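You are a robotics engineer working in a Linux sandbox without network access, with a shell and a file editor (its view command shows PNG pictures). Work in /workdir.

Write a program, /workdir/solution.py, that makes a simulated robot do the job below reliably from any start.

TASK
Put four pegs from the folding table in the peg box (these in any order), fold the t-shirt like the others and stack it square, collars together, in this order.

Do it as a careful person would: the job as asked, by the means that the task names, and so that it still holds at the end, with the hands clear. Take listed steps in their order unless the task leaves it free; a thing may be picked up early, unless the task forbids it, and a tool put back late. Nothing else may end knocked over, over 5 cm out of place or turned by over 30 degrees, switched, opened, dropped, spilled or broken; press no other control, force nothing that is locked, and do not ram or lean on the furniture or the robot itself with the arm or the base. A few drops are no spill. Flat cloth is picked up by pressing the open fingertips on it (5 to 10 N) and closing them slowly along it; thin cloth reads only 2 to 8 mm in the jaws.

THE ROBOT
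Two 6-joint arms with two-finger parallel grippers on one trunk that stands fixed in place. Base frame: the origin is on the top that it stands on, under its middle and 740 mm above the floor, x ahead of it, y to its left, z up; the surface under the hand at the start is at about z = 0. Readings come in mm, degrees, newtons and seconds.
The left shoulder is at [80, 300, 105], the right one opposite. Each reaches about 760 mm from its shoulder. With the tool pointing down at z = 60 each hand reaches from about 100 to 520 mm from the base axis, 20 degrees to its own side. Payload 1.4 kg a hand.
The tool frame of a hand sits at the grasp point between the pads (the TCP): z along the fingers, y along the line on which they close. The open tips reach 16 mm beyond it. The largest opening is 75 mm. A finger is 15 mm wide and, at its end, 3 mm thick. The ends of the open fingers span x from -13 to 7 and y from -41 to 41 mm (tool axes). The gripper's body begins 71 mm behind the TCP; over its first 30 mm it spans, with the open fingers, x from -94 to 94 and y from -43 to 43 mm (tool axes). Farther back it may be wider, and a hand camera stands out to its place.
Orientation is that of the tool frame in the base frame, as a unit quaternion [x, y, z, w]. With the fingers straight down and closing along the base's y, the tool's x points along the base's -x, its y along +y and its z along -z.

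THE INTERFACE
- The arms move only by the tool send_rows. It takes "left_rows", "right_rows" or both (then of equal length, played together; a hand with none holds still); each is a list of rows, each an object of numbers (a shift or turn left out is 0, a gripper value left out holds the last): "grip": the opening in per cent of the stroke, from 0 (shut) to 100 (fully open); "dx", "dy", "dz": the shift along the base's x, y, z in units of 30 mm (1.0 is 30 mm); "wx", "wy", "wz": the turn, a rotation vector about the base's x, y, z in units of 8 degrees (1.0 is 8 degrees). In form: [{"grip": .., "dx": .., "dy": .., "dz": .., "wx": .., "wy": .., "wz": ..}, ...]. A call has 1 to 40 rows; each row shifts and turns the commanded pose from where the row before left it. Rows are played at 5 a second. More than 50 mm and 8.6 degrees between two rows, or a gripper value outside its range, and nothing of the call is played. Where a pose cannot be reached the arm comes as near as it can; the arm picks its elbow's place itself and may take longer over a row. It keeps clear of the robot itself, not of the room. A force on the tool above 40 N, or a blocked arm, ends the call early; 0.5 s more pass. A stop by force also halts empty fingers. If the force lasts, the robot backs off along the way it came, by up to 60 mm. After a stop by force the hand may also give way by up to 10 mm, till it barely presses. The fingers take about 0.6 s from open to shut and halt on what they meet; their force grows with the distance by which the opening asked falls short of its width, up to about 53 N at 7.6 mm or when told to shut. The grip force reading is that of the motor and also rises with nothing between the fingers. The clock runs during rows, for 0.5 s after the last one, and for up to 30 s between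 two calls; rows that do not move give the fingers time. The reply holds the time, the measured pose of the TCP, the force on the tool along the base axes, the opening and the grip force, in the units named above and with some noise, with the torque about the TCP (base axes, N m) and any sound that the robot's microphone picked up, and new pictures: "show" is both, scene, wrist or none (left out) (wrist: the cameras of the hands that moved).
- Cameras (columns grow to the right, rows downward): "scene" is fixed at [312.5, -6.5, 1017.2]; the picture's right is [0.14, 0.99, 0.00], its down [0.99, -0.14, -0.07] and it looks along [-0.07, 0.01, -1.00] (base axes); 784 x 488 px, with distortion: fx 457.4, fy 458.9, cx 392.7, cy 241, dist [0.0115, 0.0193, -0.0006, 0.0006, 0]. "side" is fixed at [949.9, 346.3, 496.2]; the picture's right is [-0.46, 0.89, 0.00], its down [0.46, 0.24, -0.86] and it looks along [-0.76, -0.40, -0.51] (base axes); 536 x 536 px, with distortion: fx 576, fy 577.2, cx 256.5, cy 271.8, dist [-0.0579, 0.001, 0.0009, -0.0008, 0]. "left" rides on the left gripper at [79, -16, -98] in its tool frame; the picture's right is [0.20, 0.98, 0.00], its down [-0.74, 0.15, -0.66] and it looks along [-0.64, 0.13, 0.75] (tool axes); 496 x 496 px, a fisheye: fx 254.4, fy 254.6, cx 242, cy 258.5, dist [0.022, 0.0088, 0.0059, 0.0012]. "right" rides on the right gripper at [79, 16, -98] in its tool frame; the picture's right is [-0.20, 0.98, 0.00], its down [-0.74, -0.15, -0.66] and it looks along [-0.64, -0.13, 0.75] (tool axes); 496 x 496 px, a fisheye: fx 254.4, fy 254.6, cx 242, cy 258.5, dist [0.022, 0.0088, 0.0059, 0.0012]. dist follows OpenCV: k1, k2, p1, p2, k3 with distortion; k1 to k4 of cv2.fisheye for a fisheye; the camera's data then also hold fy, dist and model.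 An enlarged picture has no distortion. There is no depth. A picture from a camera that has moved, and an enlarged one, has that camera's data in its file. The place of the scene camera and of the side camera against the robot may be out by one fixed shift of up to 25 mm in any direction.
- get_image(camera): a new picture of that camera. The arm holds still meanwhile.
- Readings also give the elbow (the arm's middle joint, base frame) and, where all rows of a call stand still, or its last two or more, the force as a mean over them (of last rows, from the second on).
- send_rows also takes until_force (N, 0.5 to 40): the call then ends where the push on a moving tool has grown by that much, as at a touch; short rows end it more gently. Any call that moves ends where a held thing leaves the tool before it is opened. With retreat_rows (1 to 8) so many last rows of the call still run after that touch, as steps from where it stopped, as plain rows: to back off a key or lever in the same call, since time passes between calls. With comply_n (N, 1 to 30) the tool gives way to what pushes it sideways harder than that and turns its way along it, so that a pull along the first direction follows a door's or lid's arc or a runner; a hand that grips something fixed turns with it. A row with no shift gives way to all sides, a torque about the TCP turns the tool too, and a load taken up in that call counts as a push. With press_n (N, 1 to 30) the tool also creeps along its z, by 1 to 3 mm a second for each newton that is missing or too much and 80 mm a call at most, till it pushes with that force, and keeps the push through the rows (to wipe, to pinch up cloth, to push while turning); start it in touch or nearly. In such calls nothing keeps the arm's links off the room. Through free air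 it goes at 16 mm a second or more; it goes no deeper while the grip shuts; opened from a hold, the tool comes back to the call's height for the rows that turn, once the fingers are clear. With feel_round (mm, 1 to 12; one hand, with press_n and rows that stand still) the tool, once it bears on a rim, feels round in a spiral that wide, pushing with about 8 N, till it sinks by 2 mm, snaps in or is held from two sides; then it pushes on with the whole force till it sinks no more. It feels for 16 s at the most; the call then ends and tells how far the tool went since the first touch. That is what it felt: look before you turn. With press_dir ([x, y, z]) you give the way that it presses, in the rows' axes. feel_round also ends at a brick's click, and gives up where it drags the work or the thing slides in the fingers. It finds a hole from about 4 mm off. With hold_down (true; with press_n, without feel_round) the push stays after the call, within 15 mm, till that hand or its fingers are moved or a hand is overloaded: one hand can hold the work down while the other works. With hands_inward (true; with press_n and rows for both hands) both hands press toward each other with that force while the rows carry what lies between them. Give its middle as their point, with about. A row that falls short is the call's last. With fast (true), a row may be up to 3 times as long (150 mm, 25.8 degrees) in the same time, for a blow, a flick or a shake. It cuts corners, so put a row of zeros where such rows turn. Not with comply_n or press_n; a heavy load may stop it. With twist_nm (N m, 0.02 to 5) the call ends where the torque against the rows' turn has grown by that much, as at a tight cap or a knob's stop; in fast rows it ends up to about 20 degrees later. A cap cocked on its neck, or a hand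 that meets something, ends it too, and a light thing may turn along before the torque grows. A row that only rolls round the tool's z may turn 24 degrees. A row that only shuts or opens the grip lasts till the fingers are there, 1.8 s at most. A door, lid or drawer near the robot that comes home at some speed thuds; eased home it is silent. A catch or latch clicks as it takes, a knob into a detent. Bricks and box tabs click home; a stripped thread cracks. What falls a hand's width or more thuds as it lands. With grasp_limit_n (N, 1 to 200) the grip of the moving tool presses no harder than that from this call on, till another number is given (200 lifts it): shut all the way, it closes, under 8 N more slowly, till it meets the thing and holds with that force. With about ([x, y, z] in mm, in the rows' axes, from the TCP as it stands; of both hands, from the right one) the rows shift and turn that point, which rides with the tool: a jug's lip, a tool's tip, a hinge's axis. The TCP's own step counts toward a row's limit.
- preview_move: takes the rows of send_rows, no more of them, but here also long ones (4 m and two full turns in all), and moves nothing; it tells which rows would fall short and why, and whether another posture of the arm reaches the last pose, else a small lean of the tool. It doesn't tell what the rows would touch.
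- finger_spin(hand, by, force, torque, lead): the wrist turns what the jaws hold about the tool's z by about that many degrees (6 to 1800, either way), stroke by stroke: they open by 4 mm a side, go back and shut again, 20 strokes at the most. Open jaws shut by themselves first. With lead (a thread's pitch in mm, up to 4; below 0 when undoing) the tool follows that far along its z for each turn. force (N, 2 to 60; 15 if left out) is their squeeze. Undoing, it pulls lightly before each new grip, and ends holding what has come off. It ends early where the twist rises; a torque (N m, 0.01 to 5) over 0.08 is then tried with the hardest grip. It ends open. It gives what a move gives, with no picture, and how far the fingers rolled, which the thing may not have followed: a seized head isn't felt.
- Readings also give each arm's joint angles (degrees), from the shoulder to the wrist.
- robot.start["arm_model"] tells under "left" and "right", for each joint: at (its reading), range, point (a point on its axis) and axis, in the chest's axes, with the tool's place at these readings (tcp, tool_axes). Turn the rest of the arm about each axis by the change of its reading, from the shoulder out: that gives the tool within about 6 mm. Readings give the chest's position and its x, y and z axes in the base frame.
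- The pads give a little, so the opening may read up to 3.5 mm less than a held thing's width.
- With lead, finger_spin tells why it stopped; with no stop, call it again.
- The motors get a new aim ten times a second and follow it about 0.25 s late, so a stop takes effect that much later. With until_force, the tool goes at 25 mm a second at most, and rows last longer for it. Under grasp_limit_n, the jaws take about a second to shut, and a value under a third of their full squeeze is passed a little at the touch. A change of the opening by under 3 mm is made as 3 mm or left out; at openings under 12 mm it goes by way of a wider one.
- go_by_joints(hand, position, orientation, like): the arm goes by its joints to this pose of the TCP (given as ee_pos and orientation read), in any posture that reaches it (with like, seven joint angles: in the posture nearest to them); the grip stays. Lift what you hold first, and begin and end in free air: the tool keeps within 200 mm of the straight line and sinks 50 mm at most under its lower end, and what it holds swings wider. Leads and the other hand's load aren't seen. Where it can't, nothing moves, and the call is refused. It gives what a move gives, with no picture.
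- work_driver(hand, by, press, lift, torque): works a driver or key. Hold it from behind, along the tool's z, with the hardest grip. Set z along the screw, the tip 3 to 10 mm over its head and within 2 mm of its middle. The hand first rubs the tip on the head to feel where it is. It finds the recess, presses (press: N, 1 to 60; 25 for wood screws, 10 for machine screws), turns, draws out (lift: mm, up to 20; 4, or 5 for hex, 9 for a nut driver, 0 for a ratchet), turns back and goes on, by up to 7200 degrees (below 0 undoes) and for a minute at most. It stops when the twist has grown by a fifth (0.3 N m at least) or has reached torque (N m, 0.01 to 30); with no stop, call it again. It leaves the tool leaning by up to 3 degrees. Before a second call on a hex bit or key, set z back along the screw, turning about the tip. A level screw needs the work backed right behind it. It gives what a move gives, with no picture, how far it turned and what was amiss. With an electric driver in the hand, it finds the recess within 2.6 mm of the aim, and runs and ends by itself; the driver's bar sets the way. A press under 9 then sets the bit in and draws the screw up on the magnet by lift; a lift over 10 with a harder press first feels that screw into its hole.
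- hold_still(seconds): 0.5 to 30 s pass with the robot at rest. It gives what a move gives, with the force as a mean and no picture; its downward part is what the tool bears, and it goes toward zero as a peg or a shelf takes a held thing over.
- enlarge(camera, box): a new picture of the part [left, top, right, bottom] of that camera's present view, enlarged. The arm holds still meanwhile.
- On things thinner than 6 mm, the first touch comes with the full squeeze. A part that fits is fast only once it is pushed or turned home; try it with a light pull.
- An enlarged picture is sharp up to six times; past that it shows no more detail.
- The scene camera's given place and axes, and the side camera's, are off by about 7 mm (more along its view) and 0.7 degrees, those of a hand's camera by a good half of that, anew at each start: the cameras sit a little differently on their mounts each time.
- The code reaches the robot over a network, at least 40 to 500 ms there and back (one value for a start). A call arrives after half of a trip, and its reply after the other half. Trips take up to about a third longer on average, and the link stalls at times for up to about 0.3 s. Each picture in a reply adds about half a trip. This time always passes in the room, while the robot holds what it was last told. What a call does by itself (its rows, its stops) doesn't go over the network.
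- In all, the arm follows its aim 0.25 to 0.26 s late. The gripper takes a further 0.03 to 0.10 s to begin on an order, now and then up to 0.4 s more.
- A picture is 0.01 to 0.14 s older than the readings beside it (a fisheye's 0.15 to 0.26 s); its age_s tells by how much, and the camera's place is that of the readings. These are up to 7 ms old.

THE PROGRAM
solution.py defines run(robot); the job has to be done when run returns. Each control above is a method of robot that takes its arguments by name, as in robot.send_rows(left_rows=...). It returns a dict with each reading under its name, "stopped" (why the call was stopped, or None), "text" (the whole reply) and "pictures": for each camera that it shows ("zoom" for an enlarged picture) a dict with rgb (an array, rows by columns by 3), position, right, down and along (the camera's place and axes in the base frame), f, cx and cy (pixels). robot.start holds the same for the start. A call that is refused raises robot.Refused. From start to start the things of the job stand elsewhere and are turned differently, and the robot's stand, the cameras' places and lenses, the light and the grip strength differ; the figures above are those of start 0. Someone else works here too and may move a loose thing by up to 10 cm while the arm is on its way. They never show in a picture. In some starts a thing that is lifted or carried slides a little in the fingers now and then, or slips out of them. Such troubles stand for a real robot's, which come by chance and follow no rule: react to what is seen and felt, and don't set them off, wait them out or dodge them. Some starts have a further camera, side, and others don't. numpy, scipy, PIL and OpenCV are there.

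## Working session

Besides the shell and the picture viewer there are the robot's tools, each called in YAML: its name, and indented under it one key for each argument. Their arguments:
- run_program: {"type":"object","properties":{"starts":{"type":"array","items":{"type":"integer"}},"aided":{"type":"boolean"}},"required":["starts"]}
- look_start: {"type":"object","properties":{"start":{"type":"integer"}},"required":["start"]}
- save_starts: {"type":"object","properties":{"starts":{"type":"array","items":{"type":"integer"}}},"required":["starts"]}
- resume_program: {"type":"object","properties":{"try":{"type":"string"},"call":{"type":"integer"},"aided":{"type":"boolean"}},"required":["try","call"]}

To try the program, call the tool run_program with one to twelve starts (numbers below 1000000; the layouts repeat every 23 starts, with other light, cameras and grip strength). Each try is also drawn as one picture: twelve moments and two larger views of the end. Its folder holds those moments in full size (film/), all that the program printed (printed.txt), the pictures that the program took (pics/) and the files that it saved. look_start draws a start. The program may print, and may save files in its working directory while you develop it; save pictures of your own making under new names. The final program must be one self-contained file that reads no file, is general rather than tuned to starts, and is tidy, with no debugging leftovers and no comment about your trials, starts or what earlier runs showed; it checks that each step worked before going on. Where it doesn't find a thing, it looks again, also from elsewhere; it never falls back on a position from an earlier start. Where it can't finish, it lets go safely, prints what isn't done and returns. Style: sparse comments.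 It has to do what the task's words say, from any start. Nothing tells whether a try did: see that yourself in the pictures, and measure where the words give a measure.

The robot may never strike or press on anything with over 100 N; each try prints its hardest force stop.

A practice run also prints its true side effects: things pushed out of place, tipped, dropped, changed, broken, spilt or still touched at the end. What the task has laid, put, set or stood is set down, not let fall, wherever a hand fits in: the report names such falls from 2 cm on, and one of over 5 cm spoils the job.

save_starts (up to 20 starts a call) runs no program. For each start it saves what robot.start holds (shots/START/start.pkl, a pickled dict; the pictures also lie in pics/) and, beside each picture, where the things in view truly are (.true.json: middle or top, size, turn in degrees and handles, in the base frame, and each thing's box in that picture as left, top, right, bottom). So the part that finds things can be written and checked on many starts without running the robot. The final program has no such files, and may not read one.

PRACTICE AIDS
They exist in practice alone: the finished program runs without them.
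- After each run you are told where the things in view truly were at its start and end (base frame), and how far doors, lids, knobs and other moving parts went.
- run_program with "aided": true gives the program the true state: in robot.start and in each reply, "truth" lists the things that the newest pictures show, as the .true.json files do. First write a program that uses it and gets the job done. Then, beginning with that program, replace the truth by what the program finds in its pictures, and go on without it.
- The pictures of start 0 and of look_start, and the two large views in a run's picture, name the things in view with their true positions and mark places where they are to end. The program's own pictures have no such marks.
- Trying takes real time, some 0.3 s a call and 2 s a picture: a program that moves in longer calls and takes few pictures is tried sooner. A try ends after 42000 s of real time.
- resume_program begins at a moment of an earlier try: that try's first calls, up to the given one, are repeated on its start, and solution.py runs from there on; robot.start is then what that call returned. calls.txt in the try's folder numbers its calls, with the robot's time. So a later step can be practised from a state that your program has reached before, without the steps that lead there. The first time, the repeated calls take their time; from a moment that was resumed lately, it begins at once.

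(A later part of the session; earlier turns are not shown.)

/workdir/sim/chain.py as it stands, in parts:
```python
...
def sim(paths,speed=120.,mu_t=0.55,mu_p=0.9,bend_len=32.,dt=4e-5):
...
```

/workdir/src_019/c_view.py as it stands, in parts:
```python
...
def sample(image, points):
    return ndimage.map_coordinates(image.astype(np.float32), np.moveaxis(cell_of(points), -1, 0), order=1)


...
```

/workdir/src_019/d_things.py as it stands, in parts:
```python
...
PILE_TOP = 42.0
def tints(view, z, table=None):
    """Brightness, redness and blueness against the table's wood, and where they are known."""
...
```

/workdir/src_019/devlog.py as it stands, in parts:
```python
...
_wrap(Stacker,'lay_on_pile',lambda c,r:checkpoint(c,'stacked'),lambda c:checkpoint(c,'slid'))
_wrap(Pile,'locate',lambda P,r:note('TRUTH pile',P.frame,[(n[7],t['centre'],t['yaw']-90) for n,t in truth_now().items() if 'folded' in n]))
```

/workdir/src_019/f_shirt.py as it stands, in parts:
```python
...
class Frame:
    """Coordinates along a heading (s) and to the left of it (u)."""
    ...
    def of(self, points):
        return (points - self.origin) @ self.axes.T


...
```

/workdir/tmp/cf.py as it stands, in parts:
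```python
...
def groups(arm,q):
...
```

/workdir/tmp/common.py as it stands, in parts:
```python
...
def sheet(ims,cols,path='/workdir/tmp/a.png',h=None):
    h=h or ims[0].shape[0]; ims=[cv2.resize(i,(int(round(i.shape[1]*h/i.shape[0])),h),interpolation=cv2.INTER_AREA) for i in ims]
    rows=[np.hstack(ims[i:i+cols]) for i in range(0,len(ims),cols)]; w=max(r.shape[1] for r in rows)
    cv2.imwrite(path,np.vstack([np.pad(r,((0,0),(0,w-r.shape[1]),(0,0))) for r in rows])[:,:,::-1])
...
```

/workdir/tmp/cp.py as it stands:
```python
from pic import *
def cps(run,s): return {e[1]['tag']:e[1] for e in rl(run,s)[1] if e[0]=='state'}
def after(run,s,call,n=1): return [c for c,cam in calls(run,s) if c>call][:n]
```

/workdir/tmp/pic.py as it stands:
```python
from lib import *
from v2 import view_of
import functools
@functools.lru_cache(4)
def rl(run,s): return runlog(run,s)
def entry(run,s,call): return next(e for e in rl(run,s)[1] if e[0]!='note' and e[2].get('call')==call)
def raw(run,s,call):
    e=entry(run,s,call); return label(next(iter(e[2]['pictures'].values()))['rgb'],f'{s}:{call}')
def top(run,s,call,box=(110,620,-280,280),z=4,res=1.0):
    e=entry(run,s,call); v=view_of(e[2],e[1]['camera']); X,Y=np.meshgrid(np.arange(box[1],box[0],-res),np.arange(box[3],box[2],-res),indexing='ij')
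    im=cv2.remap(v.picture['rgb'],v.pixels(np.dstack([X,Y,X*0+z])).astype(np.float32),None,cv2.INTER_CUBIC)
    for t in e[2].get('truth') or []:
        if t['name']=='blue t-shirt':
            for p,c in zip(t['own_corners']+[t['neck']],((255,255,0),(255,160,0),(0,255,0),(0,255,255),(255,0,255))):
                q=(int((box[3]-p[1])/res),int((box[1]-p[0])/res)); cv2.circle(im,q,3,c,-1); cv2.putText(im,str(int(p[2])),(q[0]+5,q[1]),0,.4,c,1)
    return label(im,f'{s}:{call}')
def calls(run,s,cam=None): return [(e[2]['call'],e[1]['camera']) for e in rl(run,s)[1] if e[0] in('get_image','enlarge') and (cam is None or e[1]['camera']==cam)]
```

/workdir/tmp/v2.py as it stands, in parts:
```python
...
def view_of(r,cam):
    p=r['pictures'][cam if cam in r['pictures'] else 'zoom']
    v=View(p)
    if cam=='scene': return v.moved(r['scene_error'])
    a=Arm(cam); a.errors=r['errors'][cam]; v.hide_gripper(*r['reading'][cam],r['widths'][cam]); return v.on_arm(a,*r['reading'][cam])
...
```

View /workdir/tmp/a.png

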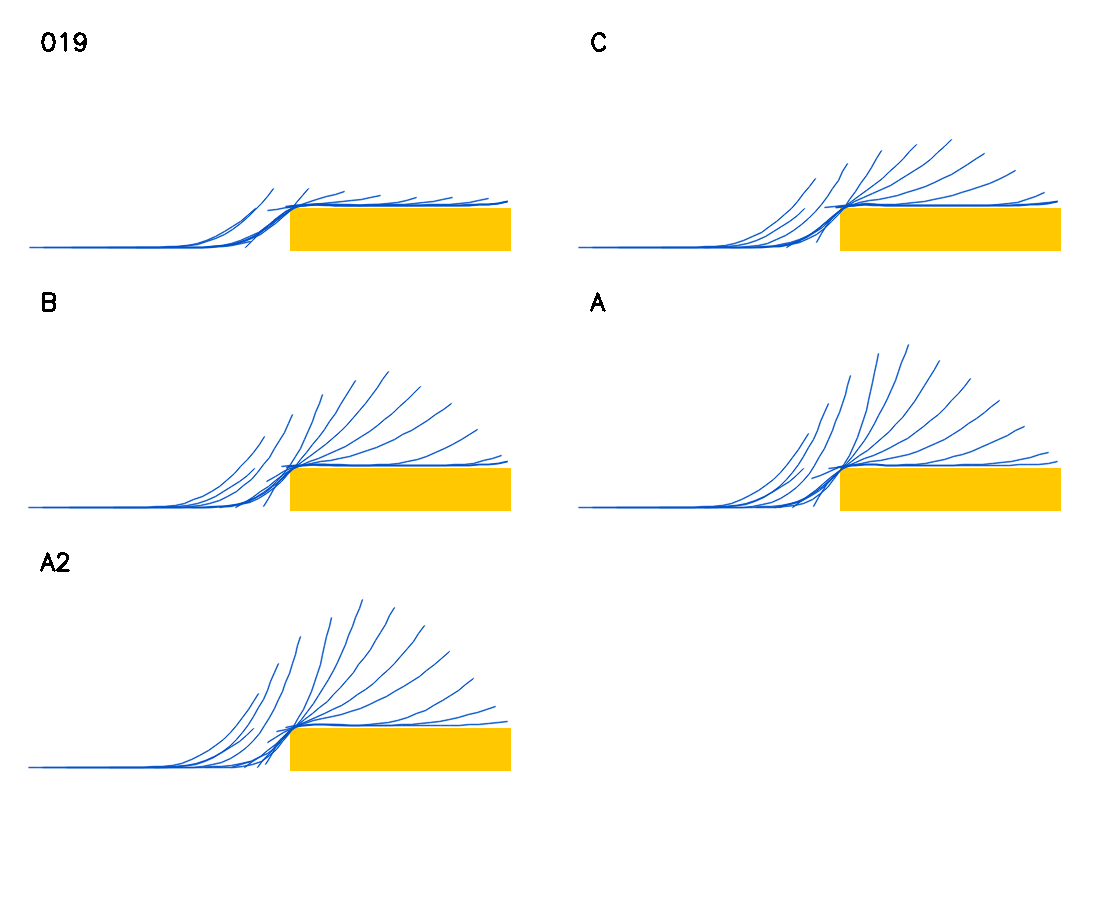

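```bash
cd /workdir; for s in 95 96 105 113; do echo "== $s"; sed -n '/CHECKPOINT stacked/,$p' runs/019_start$s/log.txt | grep -E "^(push|pushed|floor|TRUTH pile|pile at)|stopped|Stopped" | sed -E 's/^(push [a-z]+ \S+ \S+ \S+ \S+) \[\[[^]]*\], \S+ (\[\[[^]]*\], \S+) .*/\1 -> \2/; s/^pile at \[[^]]*\] \S+ (\S+ \S+) .*/size \1/; s/^TRUTH pile/=>/; s/, (31|10)\.0\]/]/g; s/\.[0-9]+//g' | cut -c1-130 | tr '\n' ';' | sed 's/;push /\n/g'; echo; done
```

```text
== 95
size 230 200;=> [[479, -36], 3] []
right 90 0 21 145 -> [[443, 104], 25];floor 2;pushed [3, -3, 2] -3;size 229 198;=> [[433, 101], 37] []
right 90 -9 -14 95 -> [[398, 189], 23];floor -2;pushed [2, -3, 1] -2;size 236 201;=> [[396, 192], 30] [['y', [391, 186], 29], ['r', [377, 187], 27]]
left 90 -9 -21 145 -> [[368, 335], 9];floor 6;floor 0;pushed [-0, -3, 1] 5;size 232 204;=> [[338, 330], 27] [['y', [332, 319], 27], ['r', [318, 321], 24]]
left 270 9 -28 95 -> [[374, 243], -0];floor 8;floor 1;pushed [5, -2, 2] 5;size 231 202;=> [[351, 252], -8] [['y', [342, 243], -10], ['r', [330, 255], -12]]
left 90 -9 -8 55 -> [[371, 303], -17];floor 8;floor 3;pushed [-5, -4, 0] 4;size 232 201;=> [[365, 313], -15] [['y', [355, 301], -17], ['r', [345, 309], -19]];
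== 96
size 259 182;=> [[431, -70], -14] []
right 0 0 -28 95 -> [[514, -116], -42];floor 4;pushed [-5, 8, 1] 0;size 221 184;=> [[504, -95], -36] []
right 90 0 -28 95 -> [[577, -35], -64];floor 6;floor 0;pushed [-5, -0, -0] -1;size 221 186;=> [[579, -56], -74] []
left 0 0 -16 55 -> [[586, -110], -91];floor -1;pushed [13, 9] -2;size 261 187;=> [[593, -104], -88] []
left 90 -9 -7 25 -> [[617, -109], -95];floor 1;pushed [-2, -5, 8] -0;size 262 191;=> [[622, -113], -97] []
right 90 0 -8 55 -> [[676, -124], -105];floor 4;pushed [-10, 0, 5] -2;size 259 193;=> [[665, -124], -106] [];
== 105
size 270 202;=> [[496, 30], 6] []
right 90 9 21 145 -> [[430, 160], 28];floor -2;pushed [6, 6, 6] -1;size 268 205;=> [[456, 178], 9] []
left 270 -9 28 95 -> [[480, 86], 37];floor 4;pushed [-2, -0, -1] 1;size 234 202;=> [[478, 65], 54] []
right 90 9 -28 95 -> [[406, 127], 26];floor -1;pushed [8, -2, 2] 0;size 270 204;=> [[453, 136], 17] []
right 90 9 0 145 -> [[389, 266], 17];floor 0;pushed [-0, -6, 9] -0;size 267 206;=> [[437, 262], -18] []
left 0 -9 -16 55 -> [[482, 230], -34];floor 8;floor 1;pushed [-3, 1, -2] 0;size 266 205;=> [[477, 239], -28] []
left 270 -9 -14 95 -> [[410, 171], -43];floor -2;pushed [3, 5, -0] 0;size 265 203;=> [[420, 161], -31] []
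left 270 -9 16 55 -> [[390, 115], -15];floor 7;floor 1;pushed [3, 4, -2] 0;size 266 204;=> [[395, 111], -8] []
left 90 9 14 95 -> [[383, 205], 5];floor 2;pushed [1, -5, -0] 1;size 266 205;=> [[397, 203], -6] []
left 270 -9 0 95 -> [[372, 111], -6];floor 5;pushed [0, 3, -1] 1;size 268 204;=> [[390, 100], 11] []
right 90 0 0 95 -> [[372, 193], 11];floor 8;floor 0;pushed [-1, -9, 4] 1;size 266 205;=> [[391, 187], -8] []
left 270 -9 3 25 -> [[384, 163], -5];floor 6;floor 2;pushed [-0, 3, -0] 2;size 267 206;=> [[388, 161], -2] []
left 90 9 0 95 -> [[377, 256], -2];floor 3;pushed [0, -9, -1] 1;size 266 205;=> [[395, 248], -18] [];
== 113
size 235 215;=> [[497, -16], -3] []
right 90 9 0 145 -> [[483, 127], -3];floor 4;pushed [0, -1, 1] -3;size 239 210;=> [[524, 122], -24] []
left 270 -9 7 25 -> [[512, 100], -16];floor 0;pushed [3, 9, -2] -1;size 238 212;=> [[514, 99], -14] []
right 90 -9 16 55 -> [[528, 152], 2];floor 1;pushed [11, -12, 36] 25;size 236 213;=> [[530, 143], -3] []
right 90 9 28 95 -> [[497, 233], 25];floor -0;pushed [10, -11, 8] -6;size 228 216;=> [[518, 224], 18] [['y', [562, 241], 14], ['r', [524, 226]]]
left 270 0 7 25 -> [[528, 201], 25];floor 5;pushed [-0, 4, -1] 0;size 228 213;=> [[527, 191], 35] [['y', [563, 222], 32], ['r', [533, 206], 28]]
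right 90 0 0 55 -> [[495, 236], 35];floor -6;pushed [8, -1, 8] -6;size 229 215;=> [[505, 229], 32] [['y', [543, 256], 28], ['r', [511, 242], 24]]
right 90 9 -8 55 -> [[472, 273], 24];floor -6;pushed [8, -1, 8] -6;size 288 220;size 223 215;=> [[486, 264], 21] [['y', [527, 283], 18], ['r', [490, 267], 14]];
```

```bash
cd /workdir; for s in 93 100 106 95; do echo "== $s"; sed -n '/CHECKPOINT heap/,/CHECKPOINT packet/p' runs/019_start$s/log.txt | grep -E "^(stage|open|spoilt|SPOILT|strip|CHECKPOINT s|carry|lobe|hem)" | sed -E 's/\.[0-9]+//g; s/^stage //; s/ False//' | cut -c1-110 | tr '\n' ';'; echo; done; sed -n '/CHECKPOINT spread 152/,/SPOILT/p' runs/019_start106/log.txt | grep -v "# shirt" | cut -c1-200 | head -30
```

```text
== 93
heap;lobe [418, 246] 54;line;diagonal;hem [25, [493, -38], -204, 321];sleeves;hem [4, [554, 0], -181, 308];hem;open [21, -1, -2] [114, -6] 4;hem [8, [115, 4], -3, 288];spoilt a pinch came up empty;hem;open [19, -4, -3] [114, -2] 3;CHECKPOINT spread 185 4210;CHECKPOINT strip 201 4732;strip [[557, 19], 3] 466 [92, 95, 96, 94, 99] [-93, -97, -94, -96, -99];SPOILT Spoilt('the sides are not folded straight');heap;lobe [104, -70] 6;rough;line;diagonal;hem [22, [409, -132], -240, 320];sleeves;hem [4, [542, -4], -180, 308];hem;open [9, -36, -3] [140, -6] -1;CHECKPOINT spread 274 6635;CHECKPOINT strip 293 7444;strip [[573, -19], -2] 449 [89, 91, 93, 96, 94] [-87, -89, -90, -92, -96];
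== 100
heap;lobe [584, -74] 31;line;diagonal;hem [23, [426, 48], -193, 316];sleeves True;hem [14, [558, 24], -190, 316];line;diagonal;hem [21, [385, 201], -101, 299];sleeves;hem [4, [529, 25], -188, 309];hem;open [9, -4, -5] [134, -0] -1;CHECKPOINT spread 193 5321;CHECKPOINT strip 210 5748;strip [[568, -20], -2] 447 [86, 88, 89, 94, 97] [-86, -89, -93, -94, -97];
== 106
heap;lobe [332, 178] 29;line;diagonal;hem [26, [485, -39], -206, 324];sleeves;hem [4, [538, 1], -180, 314];hem;open [7, -32, -2] [114, 7] -5;CHECKPOINT spread 152 4172;SPOILT Spoilt('the cloth could not be pinched');hem;open [9, -17, -1] [117, 51] -11;CHECKPOINT spread 178 5081;SPOILT Spoilt('the left side is not folded straight');heap;lobe [396, -252] 7;rough;line;diagonal;hem [24, [505, -39], -201, 295];sleeves;hem [4, [538, 19], -179, 310];hem;open [7, -36, -3] [132, 4] 0;CHECKPOINT spread 251 7515;CHECKPOINT strip 267 8184;strip [[565, 2], -0] 446 [89, 91, 92, 92, 93] [-90, -90, -89, -91, -95];
== 95
heap;lobe [352, 122] 12;rough;line;diagonal;hem [19, [419, 76], -147, 320];sleeves True;hem [3, [581, -47], -188, 313];hem;open [21, 26, -5] [135, -17] -2;hem [10, [133, -12], -5, 285];hem;open [11, 2, -4] [161, -13] 1;CHECKPOINT spread 215 5185;CHECKPOINT strip 231 5568;strip [[596, 14], 5] 456 [88, 93, 93, 94, 95] [-84, -86, -88, -91, -94];
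CHECKPOINT spread 152 4172
try 25.03 [2.58, 22.44]
  #153 t=None +7s preview_move   every row is in reach
pinch {'left': [441.7, 197.1, 16.0, -3.3, 0.0, 0.0], 'right': [139.2, 139.4, 19.7, 176.7, 0.7, 12.0]}
  #154 t=None +1s preview_move   every row is in reach
  #155 t=353.4 +13s send_rows 18 l[438, 203, 71] w35.5 F[11, -2, 2] r[136, 144, 78] w34.9 F[0, -7, -1]
  #156 t=355.2 +22s send_rows 5 l[442, 200, 17] w35.5 F[10, -1, 6] r[139, 147, 25] w34.9 F[0, 0, 9] right hand out of reach, approached as far as the arm can: row 5 (row 5: the arm would meet the robo
  #157 t=357.4 +59s send_rows 4 l[441, 201, 57] w26.6 F[-3, 1, -3] r[139, 141, 59] w25.9 F[0, 0, -3]
try 25.02 [2.6, 22.42]
  #158 t=None +6s preview_move   every row is in reach
pinch {'left': [441.2, 193.2, 16.0, -3.3, 0.0, 0.0], 'right': [138.8, 135.4, 19.7, 176.7, 0.7, 12.0]}
  #159 t=None +1s preview_move   every row is in reach
  #160 t=362.1 +6s send_rows 6 l[439, 195, 54] w35.5 F[-9, 2, -2] r[139, 129, 57] w34.9 F[-1, -2, 1]
  #161 t=364.0 +30s send_rows 5 l[443, 193, 17] w35.4 F[8, -2, 13] r[143, 138, 24] w34.9 F[-1, 1, 13]
lacking 0 {'left': 0.0, 'right': 0.0} {'left': [1.9, 0.2, 0.6], 'right': [4.3, 3.1, 4.6]}
  #162 t=365.8 +53s send_rows 5 l[442, 187, 17] w3.0 F[5, 1, 10] r[143, 133, 20] w0.0 F[-2, -5, 8]
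  #163 t=367.8 +61s send_rows 6 r[145, 139, 25] w40.9 F[-1, -1, 15]
lacking 1 {'right': 0.0} {'right': [5.7, 3.4, 4.8]}
  #164 t=370.1 +73s send_rows 5 r[144, 133, 20] w0.0 F[-1, -2, 10]
  #165 t=372.1 +62s send_rows 6 r[144, 133, 29] w47.2 F[0, 1, 1] stopped in row 6 (right hand): the arm was blocked (arm near the robot's body); the commanded pose is now the measured one
  #166 t=378.5 +163s send_rows 4 l[442, 187, 64] w25.9 F[-2, 2, -3] r[144, 134, 77] w26.2 F[2, 4, 0]
try 25.01 [2.61, 22.4]
  #167 t=None +10s preview_move   every row is in reach
pinch {'left': [440.7, 189.2, 16.0, -3.3, 0.0, 0.0], 'right': [138.5, 131.4, 19.7, 176.7, 0.7, 12.0]}
  #168 t=None +1s preview_move   every row is in reach
  #169 t=384.4 +6s send_rows 7 l[439, 196, 81] w34.9 F[-2, 0, 0] r[138, 133, 69] w35.2 F[0, 9, 1]
  #170 t=386.2 +20s send_rows 5 l[443, 197, 21] w34.9 F[1, 0, 1] r[139, 140, 25] w35.2 F[0, 1, 11]
lacking 0 {'left': 0.0, 'right': 0.0} {'left': [1.9, 7.5, 5.2], 'right': [0.6, 8.2, 4.9]}
  #171 t=388.1 +44s send_rows 5 l[441, 184, 19] w4.0 F[-4, 2, 0] r[139, 133, 21] w0.0 F[0, 3, 7]
  #172 t=390.0 +56s send_rows 6 r[140, 139, 25] w40.6 F[-1, -2, 9]
```

```bash
cd /workdir/tmp; cat > v19c.py <<'E'
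from cp import *
ims=[]
def first(s,k): return [q for q,c in calls('019',s) if q>=k][0]
for s,k in ((106,152),(106,176),(106,190),(93,185),(93,202),(93,294),(112,194),(113,214),(98,203),(92,251)):
    ims.append(top('019',s,first(s,k),(50,620,-270,270),4,1.8))
sheet(ims,5)
E
python3 v19c.py; for s in 92 93 95 96 98 99 100 105 106 110 112 113; do echo $s $(grep -E "^(frame|open|strip|turned)" ../runs/019_start$s/log.txt | tail -7 | sed -E 's/\.[0-9]+//g; s/.left.: //; s/.right.: //' | grep -v frame| cut -c1-60 | tr '\n' ';') $(grep ^frame ../runs/019_start$s/log.txt | tail -1); done
```

```text
92 open [5, -1, -0] [143, -20] -1;turned {[-1, 2, 3], [-0, 2, 3]};turned {[-0, -2, -0], [-1, -0, 2]};strip [[576, -41], -3] 439 [95, 93, 91, 92, 91] [-95, -92, -;turned {[0, -3, 5], [1, 1, 3]}; frame [140.0, -10.0] 0 10.28
93 turned {[0, -2, -1], [2, -2, 3]};strip [[557, 19], 3] 466 [92, 95, 96, 94, 99] [-93, -97, -94;open [9, -36, -3] [140, -6] -1;turned {[0, 2, -3], [0, -1, 4]};turned {[0, -3, -2], [3, -3, 2]};strip [[573, -19], -2] 449 [89, 91, 93, 96, 94] [-87, -89, -;turned {[2, -1, 3], [0, 5, 5]}; frame [124.0, 0.0] 0 64.9
95 open [21, 26, -5] [135, -17] -2;open [11, 2, -4] [161, -13] 1;turned {[1, 4, -0], [3, 0, 4]};turned {[-5, -4, -2], [3, 2, 3]};strip [[596, 14], 5] 456 [88, 93, 93, 94, 95] [-84, -86, -88;turned {[-1, -4, 0], [-3, 4, 6]}; frame [140.0, -10.0] 0 10.28
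96 open [7, -11, 11] [123, 3] -5;turned {[-2, 0, 0], [2, -3, 5]};turned {[4, -1, 1], [2, -4, 1]};strip [[553, -43], -7] 429 [81, 82, 84, 86, 85] [-84, -87, -;turned {[4, -3, 6], [-1, 5, 5]}; frame [132.0, 0.0] 0 0.0
98 open [6, -0, 24] [113, -2] -6;open [8, 0, 21] [135, -4] -5;turned {[-0, 0, 3], [-1, 2, 6]};turned {[-1, -1, 6], [-3, -4, 3]};strip [[566, -51], -7] 424 [85, 86, 88, 89, 90] [-82, -83, -;turned {[0, -3, 4], [-0, 3, 6]}; frame [140.0, -10.0] -5 285.8
99 open [6, 4, 5] [140, 9] -0;turned {[-4, 1, 1], [-0, 5, 1]};turned {[-2, 1, -0], [3, -1, 3]};strip [[574, -7], -2] 442 [85, 90, 92, 93, 94] [-82, -82, -8;turned {[0, -3, 4], [-3, 4, 4]}; frame [132.0, 0.0] 0 0.0
100 open [9, -4, -5] [134, -0] -1;turned {[-0, 0, 4], [0, 0, 1]};turned {[-0, -2, 3], [0, -1, 1]};strip [[568, -20], -2] 447 [86, 88, 89, 94, 97] [-86, -89, -;turned {[0, -2, 3], [1, 2, 1]}; frame [124.0, 0.0] 0 41.46
105 open [8, 1, 5] [139, 6] -4;turned {[-0, 0, 4], [1, 3, 3]};turned {[0, -1, 1], [1, 0, 2]};strip [[571, -20], -6] 443 [91, 94, 96, 92, 89] [-92, -92, -;turned {[1, -3, 3], [-4, 3, 4]}; frame [140.0, 0.0] -5 141.16
106 open [9, -17, -1] [117, 51] -11;turned {[0, 0, 4], [-2, -0, 3]};open [7, -36, -3] [132, 4] 0;turned {[-0, 0, 3], [-2, -5, 6]};turned {[-2, -5, 6], [2, -1, 1]};strip [[565, 2], -0] 446 [89, 91, 92, 92, 93] [-90, -90, -89;turned {[-0, -2, 2], [-2, -2, 6]}; frame [132.0, 0.0] 0 0.0
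110 open [12, 4, 2] [126, 0] -3;turned {[3, 1, 3], [0, -1, 3]};turned {[2, -1, -1], [2, -4, 4]};strip [[552, -24], -3] 429 [89, 91, 94, 96, 100] [-85, -85, ;turned {[3, -1, 2], [4, 3, 6]}; frame [108.0, 0.0] 0 1014.3
112 open [11, -0, 14] [126, 7] 0;turned {[-0, 2, 2], [0, -1, 2]};turned {[-1, -4, 4], [3, -1, 2]};strip [[548, 3], -1] 419 [85, 89, 92, 95, 97] [-82, -88, -89;turned {[0, -1, 2], [1, 1, 1]}; frame [108.0, 0.0] 0 1323.8
113 open [10, 8, -4] [172, 3] -7;turned {[3, -0, 0], [4, 0, 4]};turned {[-1, -0, 6], [2, -3, 0]};strip [[606, -65], -8] 447 [91, 94, 96, 98, 101] [-93, -94, ;turned {[4, -5, 3], [-0, 2, 6]}; frame [132.0, 0.0] -5 27.9
```

View /workdir/tmp/a.png

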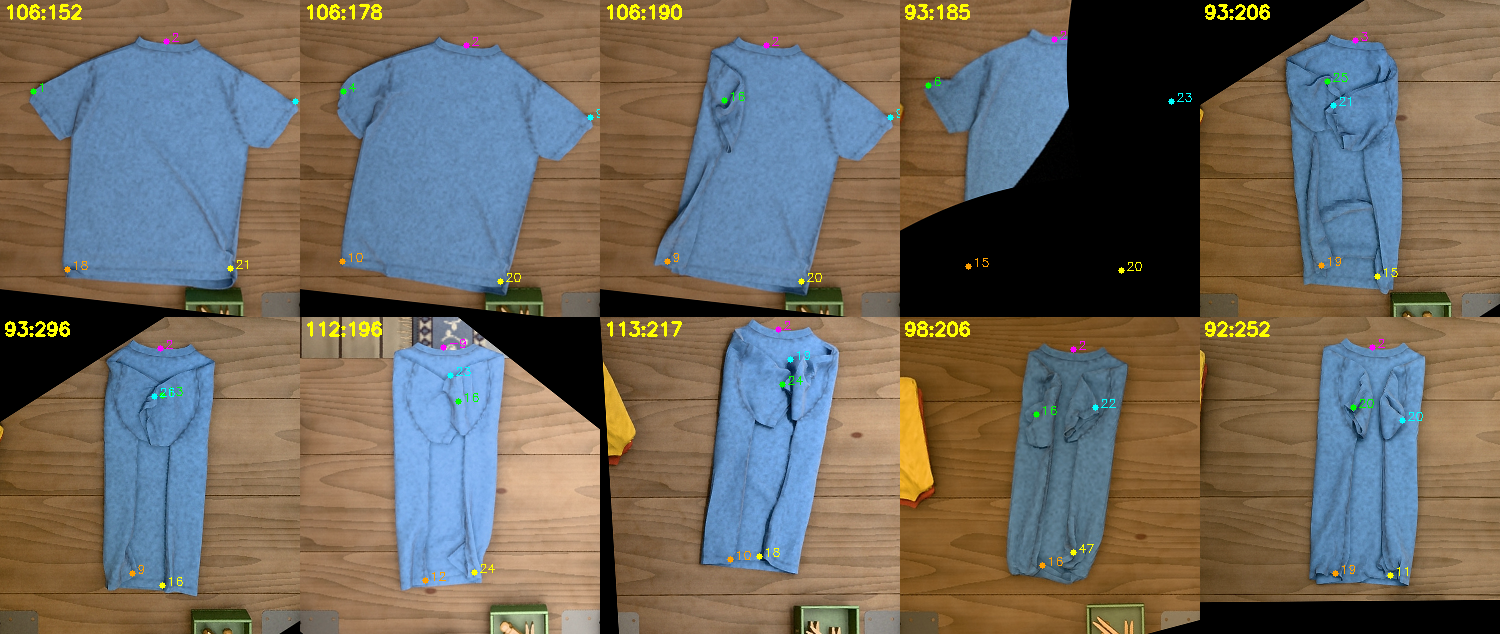

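```bash
cd /workdir; sed -n '/^def pile_mask/,/^def [a-oq-z]/p;/^def measure_packet/,/^def [a-ln-z]/p;/^def measure_pile/,/^class/p' src/d_things.py | head -90; grep -n "^def \|^class \|^[A-Z_]* =" src/c_view.py src/d_things.py; sed -n '/def look(/,/def [a-km-z]/p;/def ground(/,/def [a-fh-z]/p' src/e_pegs.py
```

```text
def measure_packet(mask):
    """Centre, yaw, length and width of a folded shirt's outline."""
    points = GRID[mask]
    _, (a, b), yaw = cv2.minAreaRect(points.astype(np.float32))
    yaw += 0 if a > b else 90
    for _ in range(3):
        along, across = points @ way(yaw), points @ way(yaw + 90)
        stations = along.min() + np.ptp(along) * np.linspace(0.2, 0.8, 9)
        middles = [(c.max() + c.min()) / 2 for c in (across[np.abs(along - s) < 7] for s in stations)]
        yaw += math.degrees(np.polyfit(stations, middles, 1)[0])
    frame = np.array([way(yaw), way(yaw + 90)])
    low, high = np.percentile(points @ frame.T, (0.03, 99.97), axis=0)
    return (low + high) / 2 @ frame, yaw, *(high - low + CELL)


def pile_mask(view, table):
def pile_mask(view, table):
    bright, red, blue, seen = tints(view, PILE_TOP - 8)
    rgb = view.plan(PILE_TOP - 8)[0]
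    warm = seen & (rgb[..., 0] > 1.03 * rgb[..., 1]) & (rgb[..., 1] > 1.15 * rgb[..., 2]) & (red > -0.36)
    yellow = np.where(warm, 0.2 * np.clip(bright, -1, 0.6) - red - 0.4 * np.maximum(blue, -1), 0).astype(np.float32)
    broad = cv2.GaussianBlur(yellow * table, (0, 0), 14)
    mask = (cv2.GaussianBlur(yellow, (0, 0), 0.8) > max(0.1, 0.5 * broad.max())) & grown(table, 40)
    core = np.maximum(broad - 0.6 * broad.max(), 0)
    shades = cv2.GaussianBlur(np.dstack([red, np.maximum(blue, -0.8), bright]), (0, 0), 0.8)
    for refine in (True, True, False):
        mask = largest(grown(grown(ndimage.binary_fill_holes(grown(grown(mask, 4), -4)), -6), 6), core)
        if not refine or mask.sum() < 1500:
            break
        hull = filled(cv2.convexHull(GRID[mask].astype(np.float32))[:, 0])
        inside, outside = shades[grown(hull, -6) & warm], shades[grown(hull, 50) & ~grown(hull, 20) & warm & table]
        if min(len(inside), len(outside)) > 200:
            levels = np.median(inside, 0), np.median(outside, 0)
            axis = np.linalg.solve(np.cov(inside.T) + np.cov(outside.T) + np.diag([1e-4, 1e-3, 0.03]), levels[0] - levels[1])
            mask = warm & grown(hull, 35) & ((shades - sum(levels) / 2) @ axis > 0)
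    return mask, bright, seen


def find_pile(view, table):
src/c_view.py:3:CELL = 2.0
src/c_view.py:4:ORIGIN = np.array([-80.0, -660.0])
src/c_view.py:5:GRID = np.stack(np.meshgrid(np.arange(ORIGIN[0], 900, CELL), np.arange(ORIGIN[1], 660, CELL), indexing='ij'), -1)
src/c_view.py:8:def place_of(cells):
src/c_view.py:12:def cell_of(points):
src/c_view.py:16:def disc(radius):
src/c_view.py:20:def grown(mask, radius):
src/c_view.py:25:def filled(polygon):
src/c_view.py:30:def rectangle(centre, yaw, length, width):
src/c_view.py:34:def largest(mask, weight=None):
src/c_view.py:41:def sample(image, points):
src/c_view.py:45:def on_table(place, rays):
src/c_view.py:49:class View:
src/c_view.py:121:def slopes(image):
src/c_view.py:126:def rough_match(view, reference, known):
src/c_view.py:144:def patch_matches(view, reference, known, search, slant):
src/c_view.py:171:def mismatch(view, rays, targets, weights):
src/c_view.py:175:def match_grain(view, reference, known):
src/c_view.py:190:def adjust(scene, shots, arms, homes):
src/d_things.py:3:TABLE = (704.0, 1004.0)
src/d_things.py:4:BOX = (140.0, 100.0, 40.0)
src/d_things.py:5:PILE_TOP = 42.0
src/d_things.py:8:def tints(view, z, table=None):
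src/d_things.py:20:def find_table(views):
src/d_things.py:44:def find_box(view, table, guess=None):
src/d_things.py:73:def find_pegs(view, table):
src/d_things.py:100:def measure_packet(mask):
src/d_things.py:115:def pile_mask(view, table):
src/d_things.py:137:def find_pile(view, table):
    def look(self, region=None):
        self.rig.park()
        return self.rig.scene_view(region)

    def headroom(self, hand, w, opening):
    def ground(self, p):
        """The height of what lies under the cloth at p."""
        return PILE_TOP + 6 if (np.abs(Frame(*self.pile[:2]).of(p)) < np.array(self.pile[2:]) / 2 - 4).all() else 0.0

    def survey(self):
```

```bash
cd /workdir; sed -n 8,18p src/d_things.py; sed -n 137,147p src/d_things.py; sed -n '/def plan/,/def [a-oq-z]/p' src/c_view.py; cat tmp/lib.py | head -20; cat > tmp/v19d.py <<'E'
from cp import *
import matplotlib
E
cd tmp; cat > v19d.py <<'E'
from cp import *
ims=[]
for s in (92,93,95,96,98,99,100,105,106,110,112,113):
    L=rl('019',s)[1]; C=cps('019',s); k0=C['slid']['call']
    pf=[e[1][1] for e in L if e[0]=='note' and e[1][0]=='pile at']
    pre=[(q,c) for q,c in calls('019',s) if q<=k0][-1]; post=[(q,c) for q,c in calls('019',s) if q>k0+5 and c!='side'][:2]
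    c=np.array(C['slid']['pile'][0]); head=C['slid']['pile'][1]-180; f=Frame(c,head)
    out=[]
    for q,cam in [pre]+post:
        e=entry('019',s,q); v=view_of(e[2],cam); b,r,bl,seen=tints(v,PILE_TOP)
        T={t['name'][:10]:t for t in e[2]['truth']}
        y=f.of(np.array(T['folded yel']['centre'][:2]))[0] if 'folded yel' in T else 0
        band=lambda a,b_: f(np.array([(s_,u) for s_ in np.linspace(a,b_,4) for u in range(-50,51,10)]))
        sh=lambda a,b_: np.round([np.median(sample(x.astype(np.float32),band(a,b_))) for x in (r,bl,b)],2).tolist()
        out.append(f"{cam[0]} y{y:.0f} {sh(y+98,y+104)} beyond {sh(y+120,y+130)}")
    print(s,' | '.join(out))
E
python3 v19d.py
```

```text
def tints(view, z, table=None):
    """Brightness, redness and blueness against the table's wood, and where they are known."""
    rgb, seen = view.plan(z)
    if table is not None:
        seen &= table
    r, g, b = cv2.split(np.log(rgb))
    shades = np.stack([g, r - g, b - g])
    wood = seen & (r > g + 0.1) & (g > b) & (np.abs(GRID - (330, 0)) < 330).all(-1)
    level = np.median(shades[:, wood], 1) if wood.sum() > 200 else (4.7, 0.35, -0.4)
    return (*(shades - np.reshape(level, (3, 1, 1))), seen)

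def find_pile(view, table):
    """Centre, heading of the collar end, length and width of the pile's top shirt; None if it is cut off."""
    mask, bright, seen = pile_mask(view, table)
    if mask.sum() < 5000 or (grown(mask, 6) & ~seen).sum() > 60:
        return None
    centre, yaw, length, width = measure_packet(mask)
    notch = filled(cv2.convexHull(GRID[mask].astype(np.float32))[:, 0]) & ~mask
    relief = np.abs(cv2.GaussianBlur(bright, (0, 0), 1.5) - cv2.GaussianBlur(bright, (0, 0), 5)) * grown(mask, -22)
    ends = [filled(rectangle(centre + s * way(yaw) * (length / 2 - 45), yaw, 90, 110)) for s in (1, -1)]
    votes = sum((cue[ends[0]].sum() - cue[ends[1]].sum()) / (cue[ends[0] | ends[1]].sum() + floor) for cue, floor in ((notch, 60), (relief, 1)))
    return centre, yaw + (0 if votes > 0 else 180), length, width
    def plan(self, z=0.0):
        """The picture laid onto the level z, and where it shows something."""
        uv = self.pixels(np.dstack([GRID, np.full(GRID.shape[:2], z)])).astype(np.float32)
        rgb = cv2.remap(self.picture['rgb'].astype(np.float32), uv, None, cv2.INTER_LINEAR, borderMode=cv2.BORDER_REPLICATE)
        seen = cv2.remap(self.clear, uv, None, cv2.INTER_NEAREST) > 0
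        return rgb + 4, seen & (self.slant() < 2.6)

    def slant(self):
import sys,glob; sys.path.insert(0,'/workdir/tmp')
from common import *
import time
for f in sorted(glob.glob('/workdir/src/[a-j]_*.py')): exec(compile(open(f).read(),f,'exec'))
def show(a,x0=-80,x1=900,y0=-660,y1=660):
    a=np.asarray(a)
    if a.dtype==bool: a=a*255.
    if a.ndim==2: a=np.dstack([a]*3)
    i0,j0=cell_of((x0,y0)).astype(int); i1,j1=cell_of((x1,y1)).astype(int)
    return np.ascontiguousarray(np.clip(a[i0:i1,j0:j1],0,255).astype(np.uint8)[::-1,::-1])
def draw(im,pts,col=(255,0,0),closed=True):
    cv2.polylines(im,[np.round(cell_of(pts)[:,::-1]*16).astype(np.int32)],closed,col,1,cv2.LINE_8,4)
def dot(im,p,col=(255,0,0),r=3): cv2.circle(im,tuple(np.round(cell_of(p)[::-1]).astype(int).tolist()),r,col,-1)
def tmask(lim): return ((GRID>lim[0])&(GRID<lim[1])).all(-1)
92 s y0 [-0.05000000074505806, -0.12999999523162842, 0.5299999713897705] beyond [0.019999999552965164, 0.009999999776482582, -0.05000000074505806] | s y0 [-0.6100000143051147, 0.6399999856948853, 0.3199999928474426] beyond [-0.2199999988079071, 0.30000001192092896, 0.15000000596046448] | l y13 [-0.5699999928474426, 0.5899999737739563, 0.4099999964237213] beyond [-0.009999999776482582, 0.03999999910593033, 0.10999999940395355]
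93 r y-0 [-0.11999999731779099, -0.1599999964237213, 0.5600000023841858] beyond [0.019999999552965164, 0.07999999821186066, -0.029999999329447746] | s y0 [-0.6299999952316284, 0.6499999761581421, 0.23999999463558197] beyond [-0.03999999910593033, -0.6600000262260437, 0.5799999833106995] | s y0 [-0.6299999952316284, 0.6700000166893005, 0.25999999046325684] beyond [-0.03999999910593033, -0.6700000166893005, 0.5899999737739563]
95 s y0 [-0.05999999865889549, -0.49000000953674316, 0.7099999785423279] beyond [0.009999999776482582, 0.1899999976158142, -0.029999999329447746] | s y0 [-0.6800000071525574, 0.9100000262260437, 0.3100000023841858] beyond [-0.019999999552965164, 0.09000000357627869, -0.05000000074505806] | r y-0 [-0.6100000143051147, 0.8299999833106995, 0.33000001311302185] beyond [-0.2199999988079071, 0.5400000214576721, 0.20999999344348907]
96 s y0 [-0.019999999552965164, -0.47999998927116394, 0.47999998927116394] beyond [0.03999999910593033, -0.03999999910593033, -0.10000000149011612] | s y0 [-0.5799999833106995, 0.5899999737739563, 0.1899999976158142] beyond [-0.009999999776482582, -0.5699999928474426, 0.44999998807907104] | r y39 [-0.009999999776482582, -0.2800000011920929, 0.20000000298023224] beyond [0.019999999552965164, -0.05999999865889549, -0.14000000059604645]
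98 s y0 [-0.05000000074505806, -0.5299999713897705, 0.5799999833106995] beyond [0.029999999329447746, -0.1599999964237213, -0.15000000596046448] | s y0 [-0.05000000074505806, -0.8500000238418579, 0.5699999928474426] beyond [-0.05000000074505806, -0.7400000095367432, 0.6200000047683716] | l y87 [-0.11999999731779099, 0.25, -0.10000000149011612] beyond [-0.14000000059604645, 0.2800000011920929, -0.14000000059604645]
99 s y0 [-0.03999999910593033, -0.11999999731779099, 0.38999998569488525] beyond [-0.07999999821186066, 0.05999999865889549, -0.029999999329447746] | s y0 [-0.550000011920929, 0.5899999737739563, 0.25] beyond [-0.05000000074505806, -0.1899999976158142, 0.3700000047683716] | l y29 [-0.17000000178813934, 0.05999999865889549, 0.38999998569488525] beyond [-0.14000000059604645, 0.27000001072883606, -0.07000000029802322]
100 s y0 [-0.009999999776482582, -0.4699999988079071, 0.4699999988079071] beyond [0.05000000074505806, -0.10000000149011612, -0.17000000178813934] | s y0 [-0.550000011920929, 0.5699999928474426, 0.1599999964237213] beyond [-0.009999999776482582, -0.5, 0.46000000834465027] | r y102 [0.0, -0.1599999964237213, 0.20999999344348907] beyond [0.03999999910593033, -0.05999999865889549, -0.07000000029802322]
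105 s y0 [-0.05000000074505806, -0.699999988079071, 0.6200000047683716] beyond [0.03999999910593033, -0.18000000715255737, -0.23999999463558197] | s y0 [-0.6700000166893005, 0.8399999737739563, 0.27000001072883606] beyond [-0.05000000074505806, -0.9200000166893005, 0.5199999809265137] | l y47 [-0.09000000357627869, -0.28999999165534973, 0.6299999952316284] beyond [-0.14000000059604645, 0.20000000298023224, -0.05000000074505806]
106 s y0 [-0.05000000074505806, -0.20000000298023224, 0.5299999713897705] beyond [0.019999999552965164, 0.009999999776482582, -0.17000000178813934] | s y0 [-0.5600000023841858, 0.6000000238418579, 0.2199999988079071] beyond [-0.029999999329447746, -0.44999998807907104, 0.47999998927116394] | l y61 [-0.12999999523162842, 0.10000000149011612, 0.23000000417232513] beyond [-0.20999999344348907, 0.28999999165534973, 0.10999999940395355]
110 s y0 [-0.11999999731779099, -0.09000000357627869, 0.5] beyond [-0.18000000715255737, 0.3799999952316284, 0.10999999940395355] | s y0 [-0.5799999833106995, 0.6200000047683716, 0.36000001430511475] beyond [-0.23000000417232513, 0.3199999928474426, 0.07999999821186066] | l y12 [-0.5600000023841858, 0.6200000047683716, 0.4099999964237213] beyond [-0.30000001192092896, 0.4099999964237213, 0.23999999463558197]
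112 r y-4 [-0.18000000715255737, 0.029999999329447746, 0.5799999833106995] beyond [-0.10999999940395355, 0.10000000149011612, 0.1599999964237213] | s y0 [-0.49000000953674316, 0.5199999809265137, 0.2800000011920929] beyond [-0.05000000074505806, -0.20999999344348907, 0.4099999964237213] | l y85 [-0.10000000149011612, -0.019999999552965164, 0.3199999928474426] beyond [-0.14000000059604645, 0.2199999988079071, 0.03999999910593033]
113 s y0 [-0.03999999910593033, -0.28999999165534973, 0.5600000023841858] beyond [-0.0, 0.03999999910593033, -0.019999999552965164] | s y0 [-0.5600000023841858, 0.5600000023841858, 0.30000001192092896] beyond [-0.029999999329447746, -0.4000000059604645, 0.5099999904632568] | r y52 [-0.07000000029802322, -0.11999999731779099, 0.47999998927116394] beyond [-0.23999999463558197, 0.28999999165534973, 0.38999998569488525]
```

```bash
cd /workdir/tmp; cat > pushfit2.py <<'E'
from cp import *
import re,ast,os
R=[]
for run,ss in (('019',(92,93,95,96,98,99,100,105,106,110,112,113)),):
  for s in ss:
    loaded=False; cur=None
    for l in open(f'/workdir/runs/{run}_start{s}/log.txt'):
        if l.startswith('on pile'): loaded=True
        if l.startswith('SPOILT'): loaded=False
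        if l.startswith('push '):
            m=re.match(r'push (\w+) (\S+) (\S+) (\S+) (\S+) (\[\[.*?\], \S+\]) (\[\[.*?\], \S+\])',l); cur=(m[1],*map(float,m.groups()[1:5]),Frame(*ast.literal_eval(m[6])),Frame(*ast.literal_eval(m[7]))); stop=False
        if 'stopped' in l: stop=True
        if l.startswith('TRUTH pile') and cur:
            f=Frame(*ast.literal_eval(re.match(r'TRUTH pile (\[\[.*?\], \S+\])',l)[1])); hand,side,sl,tu,le,a,b=cur; cur=None
            d=Frame(b.origin,(a.head+b.head)/2+side).of(f.origin)
            if not loaded or s in (92,95,99,110): R.append((s,loaded,side,sl,tu,le,*d,f.head-b.head,stop,a.origin[0]))
R=np.array(R,float)
for ld in (0,1):
  for side in (0,90,180,270):
    r=R[(R[:,1]==ld)&(R[:,2]==side)]
    if len(r)==0: continue
    print(ld,side,len(r),'stops',r[:,9].sum(),'along %.0f+-%.0f aside %.0f+-%.0f turn %.1f+-%.1f'%(np.median(r[:,6]),r[:,6].std(),np.median(r[:,7]),r[:,7].std(),np.median(r[:,8]),r[:,8].std()),'turn/100mm %.1f'%np.median(r[:,8]/r[:,5]*100))
r=R[(R[:,1]==0)]
for side in (90,270):
    q=r[(r[:,2]==side)&(r[:,9]==0)]; A=np.c_[q[:,5]/100,q[:,4],q[:,3]*q[:,5]/100]
    for j,n in ((8,'turn'),(7,'aside'),(6,'along')):
        x=np.linalg.lstsq(A,q[:,j],rcond=None)[0]; print(side,n,x.round(2),(q[:,j]-A@x).std().round(1),q[:,j].std().round(1))
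print(R[(np.abs(R[:,6])>25)|(np.abs(R[:,8])>15)|(R[:,9]>0)].round().astype(int))
E
python3 pushfit2.py
```

```text
0 0 11 stops 3.0 along 11+-7 aside -1+-6 turn 0.6+-4.4 turn/100mm 0.9
0 90 19 stops 0.0 along -3+-7 aside 3+-14 turn 4.4+-9.7 turn/100mm 10.7
0 180 9 stops 1.0 along -9+-6 aside -8+-11 turn -2.8+-7.3 turn/100mm -3.4
0 270 39 stops 1.0 along 3+-7 aside -10+-10 turn -2.2+-6.7 turn/100mm -3.3
1 90 15 stops 0.0 along -3+-4 aside 0+-12 turn 2.0+-6.8 turn/100mm 2.7
1 270 1 stops 0.0 along -15+-0 aside -21+-0 turn -7.9+-0.0 turn/100mm -8.3
90 turn [15.33 -0.02  0.26] 4.7 9.7
90 aside [13.6  -0.26 -0.91] 8.1 13.9
90 along [-3.31 -0.26  0.74] 4.8 6.9
270 turn [-3.74  0.03 -0.35] 5.3 6.7
270 aside [-11.     0.1   -0.68] 6.4 10.3
270 along [ 0.98  0.42 -0.15] 3.9 7.1
[[ 93   0   0   0   0 145  14  12   6   1 368]
 [ 95   0 270   0   0 145  -9 -30 -18   0 520]
 [ 95   1  90  -9 -22 145   6  30  18   0 397]
 [ 96   0 180   9  22 145  -4 -29 -17   1 664]
 [ 96   0   0  -9   0 145   4   4   6   1 652]
 [ 96   0 180   9  22 145   6 -22 -17   0 598]
 [ 98   0  90   0   0 145 -14  30  23   0 524]
 [ 99   0 270   9  22 145   7 -23 -16   0 463]
 [106   0  90  -9  22 145 -22  33  26   0 517]
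 [106   0  90   0 -22 145   2  49  35   0 492]
 [106   0   0  -9 -14  95  26  -5   1   0 372]
 [106   0  90   0 -22 145   4  16  17   0 465]
 [110   0 270   0 -14  95   0  -6   0   1 407]
 [112   0 270   9  22 145  18 -37 -25   0 365]
 [112   0   0   9  14  95  10   3  -4   1 353]]
```

```bash
cd /workdir/sim; cat > chain2.py <<'E'
from chain import *
import sys
def ramp(a,L=222.):
    w=lambda R,d:(R*np.cos(np.radians(d)),42+4+R*np.sin(np.radians(d)))
    return [(-45,3),(-45,36),(-22,82),w(100,a+16),w(L-38,a),w(L-32,.62*a),w(L-20,.28*a),(L,50)]
A=(28,36,43,50,58); P=[ramp(a) for a in A]
out=sim(P,speed=170,mu_p=float(sys.argv[2]),bend_len=float(sys.argv[1]))
for k,a in enumerate(A):
    F=np.array([o[0][k] for o in out]); X=np.array([o[1][k] for o in out]); ratio=F[:,0]/(1-F[:,1]); slid=np.maximum(np.diff(X[:,-1,0],prepend=X[0,-1,0]),0)
    print(a,'tail',X[-1,-1].round(),'mm dragged at ratio >.4/.5/.6:',[int(slid[ratio>r].sum()) for r in (.4,.5,.6)],[(int(t),round(r,2)) for t,r in zip(X[9::2,-1,0],ratio[9::2].tolist())][:9])
E
(python3 chain2.py 22 1.2 > /tmp/c1.txt &  python3 chain2.py 35 1.2 > /tmp/c2.txt; wait); cat /tmp/c1.txt /tmp/c2.txt
```

```text
28 tail [ 1. 44.] mm dragged at ratio >.4/.5/.6: [120, 103, 78] [(-126, 0.13), (-97, 0.4), (-67, 0.74), (-33, 0.7), (-14, 1.05), (-16, 0.6), (-8, 0.57), (0, 0.55), (0, 0.49)]
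36 tail [ 0. 44.] mm dragged at ratio >.4/.5/.6: [101, 86, 71] [(-120, 0.08), (-91, 0.33), (-61, 0.66), (-23, 0.7), (-16, 0.72), (-16, 0.63), (-13, 0.56), (-2, 0.52), (0, 0.53)]
43 tail [ 0. 44.] mm dragged at ratio >.4/.5/.6: [95, 62, 31] [(-117, 0.0), (-87, 0.12), (-54, 0.45), (-11, 0.68), (-16, 0.54), (-16, 0.62), (-12, 0.56), (-6, 0.53), (0, 0.55)]
50 tail [ 0. 44.] mm dragged at ratio >.4/.5/.6: [59, 33, 0] [(-116, 0.0), (-83, 0.12), (-51, 0.3), (-9, 0.53), (-15, 0.53), (-16, 0.73), (-13, 0.56), (-11, 0.52), (-2, 0.51)]
58 tail [ 0. 44.] mm dragged at ratio >.4/.5/.6: [39, 30, 4] [(-116, 0.0), (-74, 0.18), (-44, 0.38), (-4, 0.58), (-13, 0.64), (-15, 0.85), (-13, 0.53), (-11, 0.48), (-5, 0.45)]
28 tail [ 0. 45.] mm dragged at ratio >.4/.5/.6: [123, 107, 63] [(-128, 0.11), (-101, 0.42), (-72, 0.73), (-34, 0.69), (-30, 1.04), (-20, 0.42), (-10, 0.51), (0, 0.52), (0, 0.49)]
36 tail [ 0. 45.] mm dragged at ratio >.4/.5/.6: [80, 62, 20] [(-123, 0.05), (-94, 0.35), (-65, 0.56), (-26, 0.81), (-23, 0.53), (-22, 0.48), (-12, 0.45), (-3, 0.48), (0, 0.51)]
43 tail [ 0. 45.] mm dragged at ratio >.4/.5/.6: [81, 27, 22] [(-120, 0.0), (-88, 0.1), (-59, 0.43), (-18, 0.82), (-22, 0.5), (-22, 0.5), (-15, 0.5), (-7, 0.47), (0, 0.53)]
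50 tail [ 0. 45.] mm dragged at ratio >.4/.5/.6: [59, 22, 20] [(-119, 0.0), (-85, 0.1), (-52, 0.25), (-15, 0.65), (-21, 0.43), (-22, 0.61), (-19, 0.6), (-11, 0.33), (-2, 0.47)]
58 tail [ 0. 44.] mm dragged at ratio >.4/.5/.6: [27, 4, 1] [(-120, 0.0), (-77, 0.15), (-45, 0.23), (-12, 0.49), (-20, 0.47), (-22, 0.8), (-21, 0.7), (-10, 0.39), (-7, 0.43)]
```

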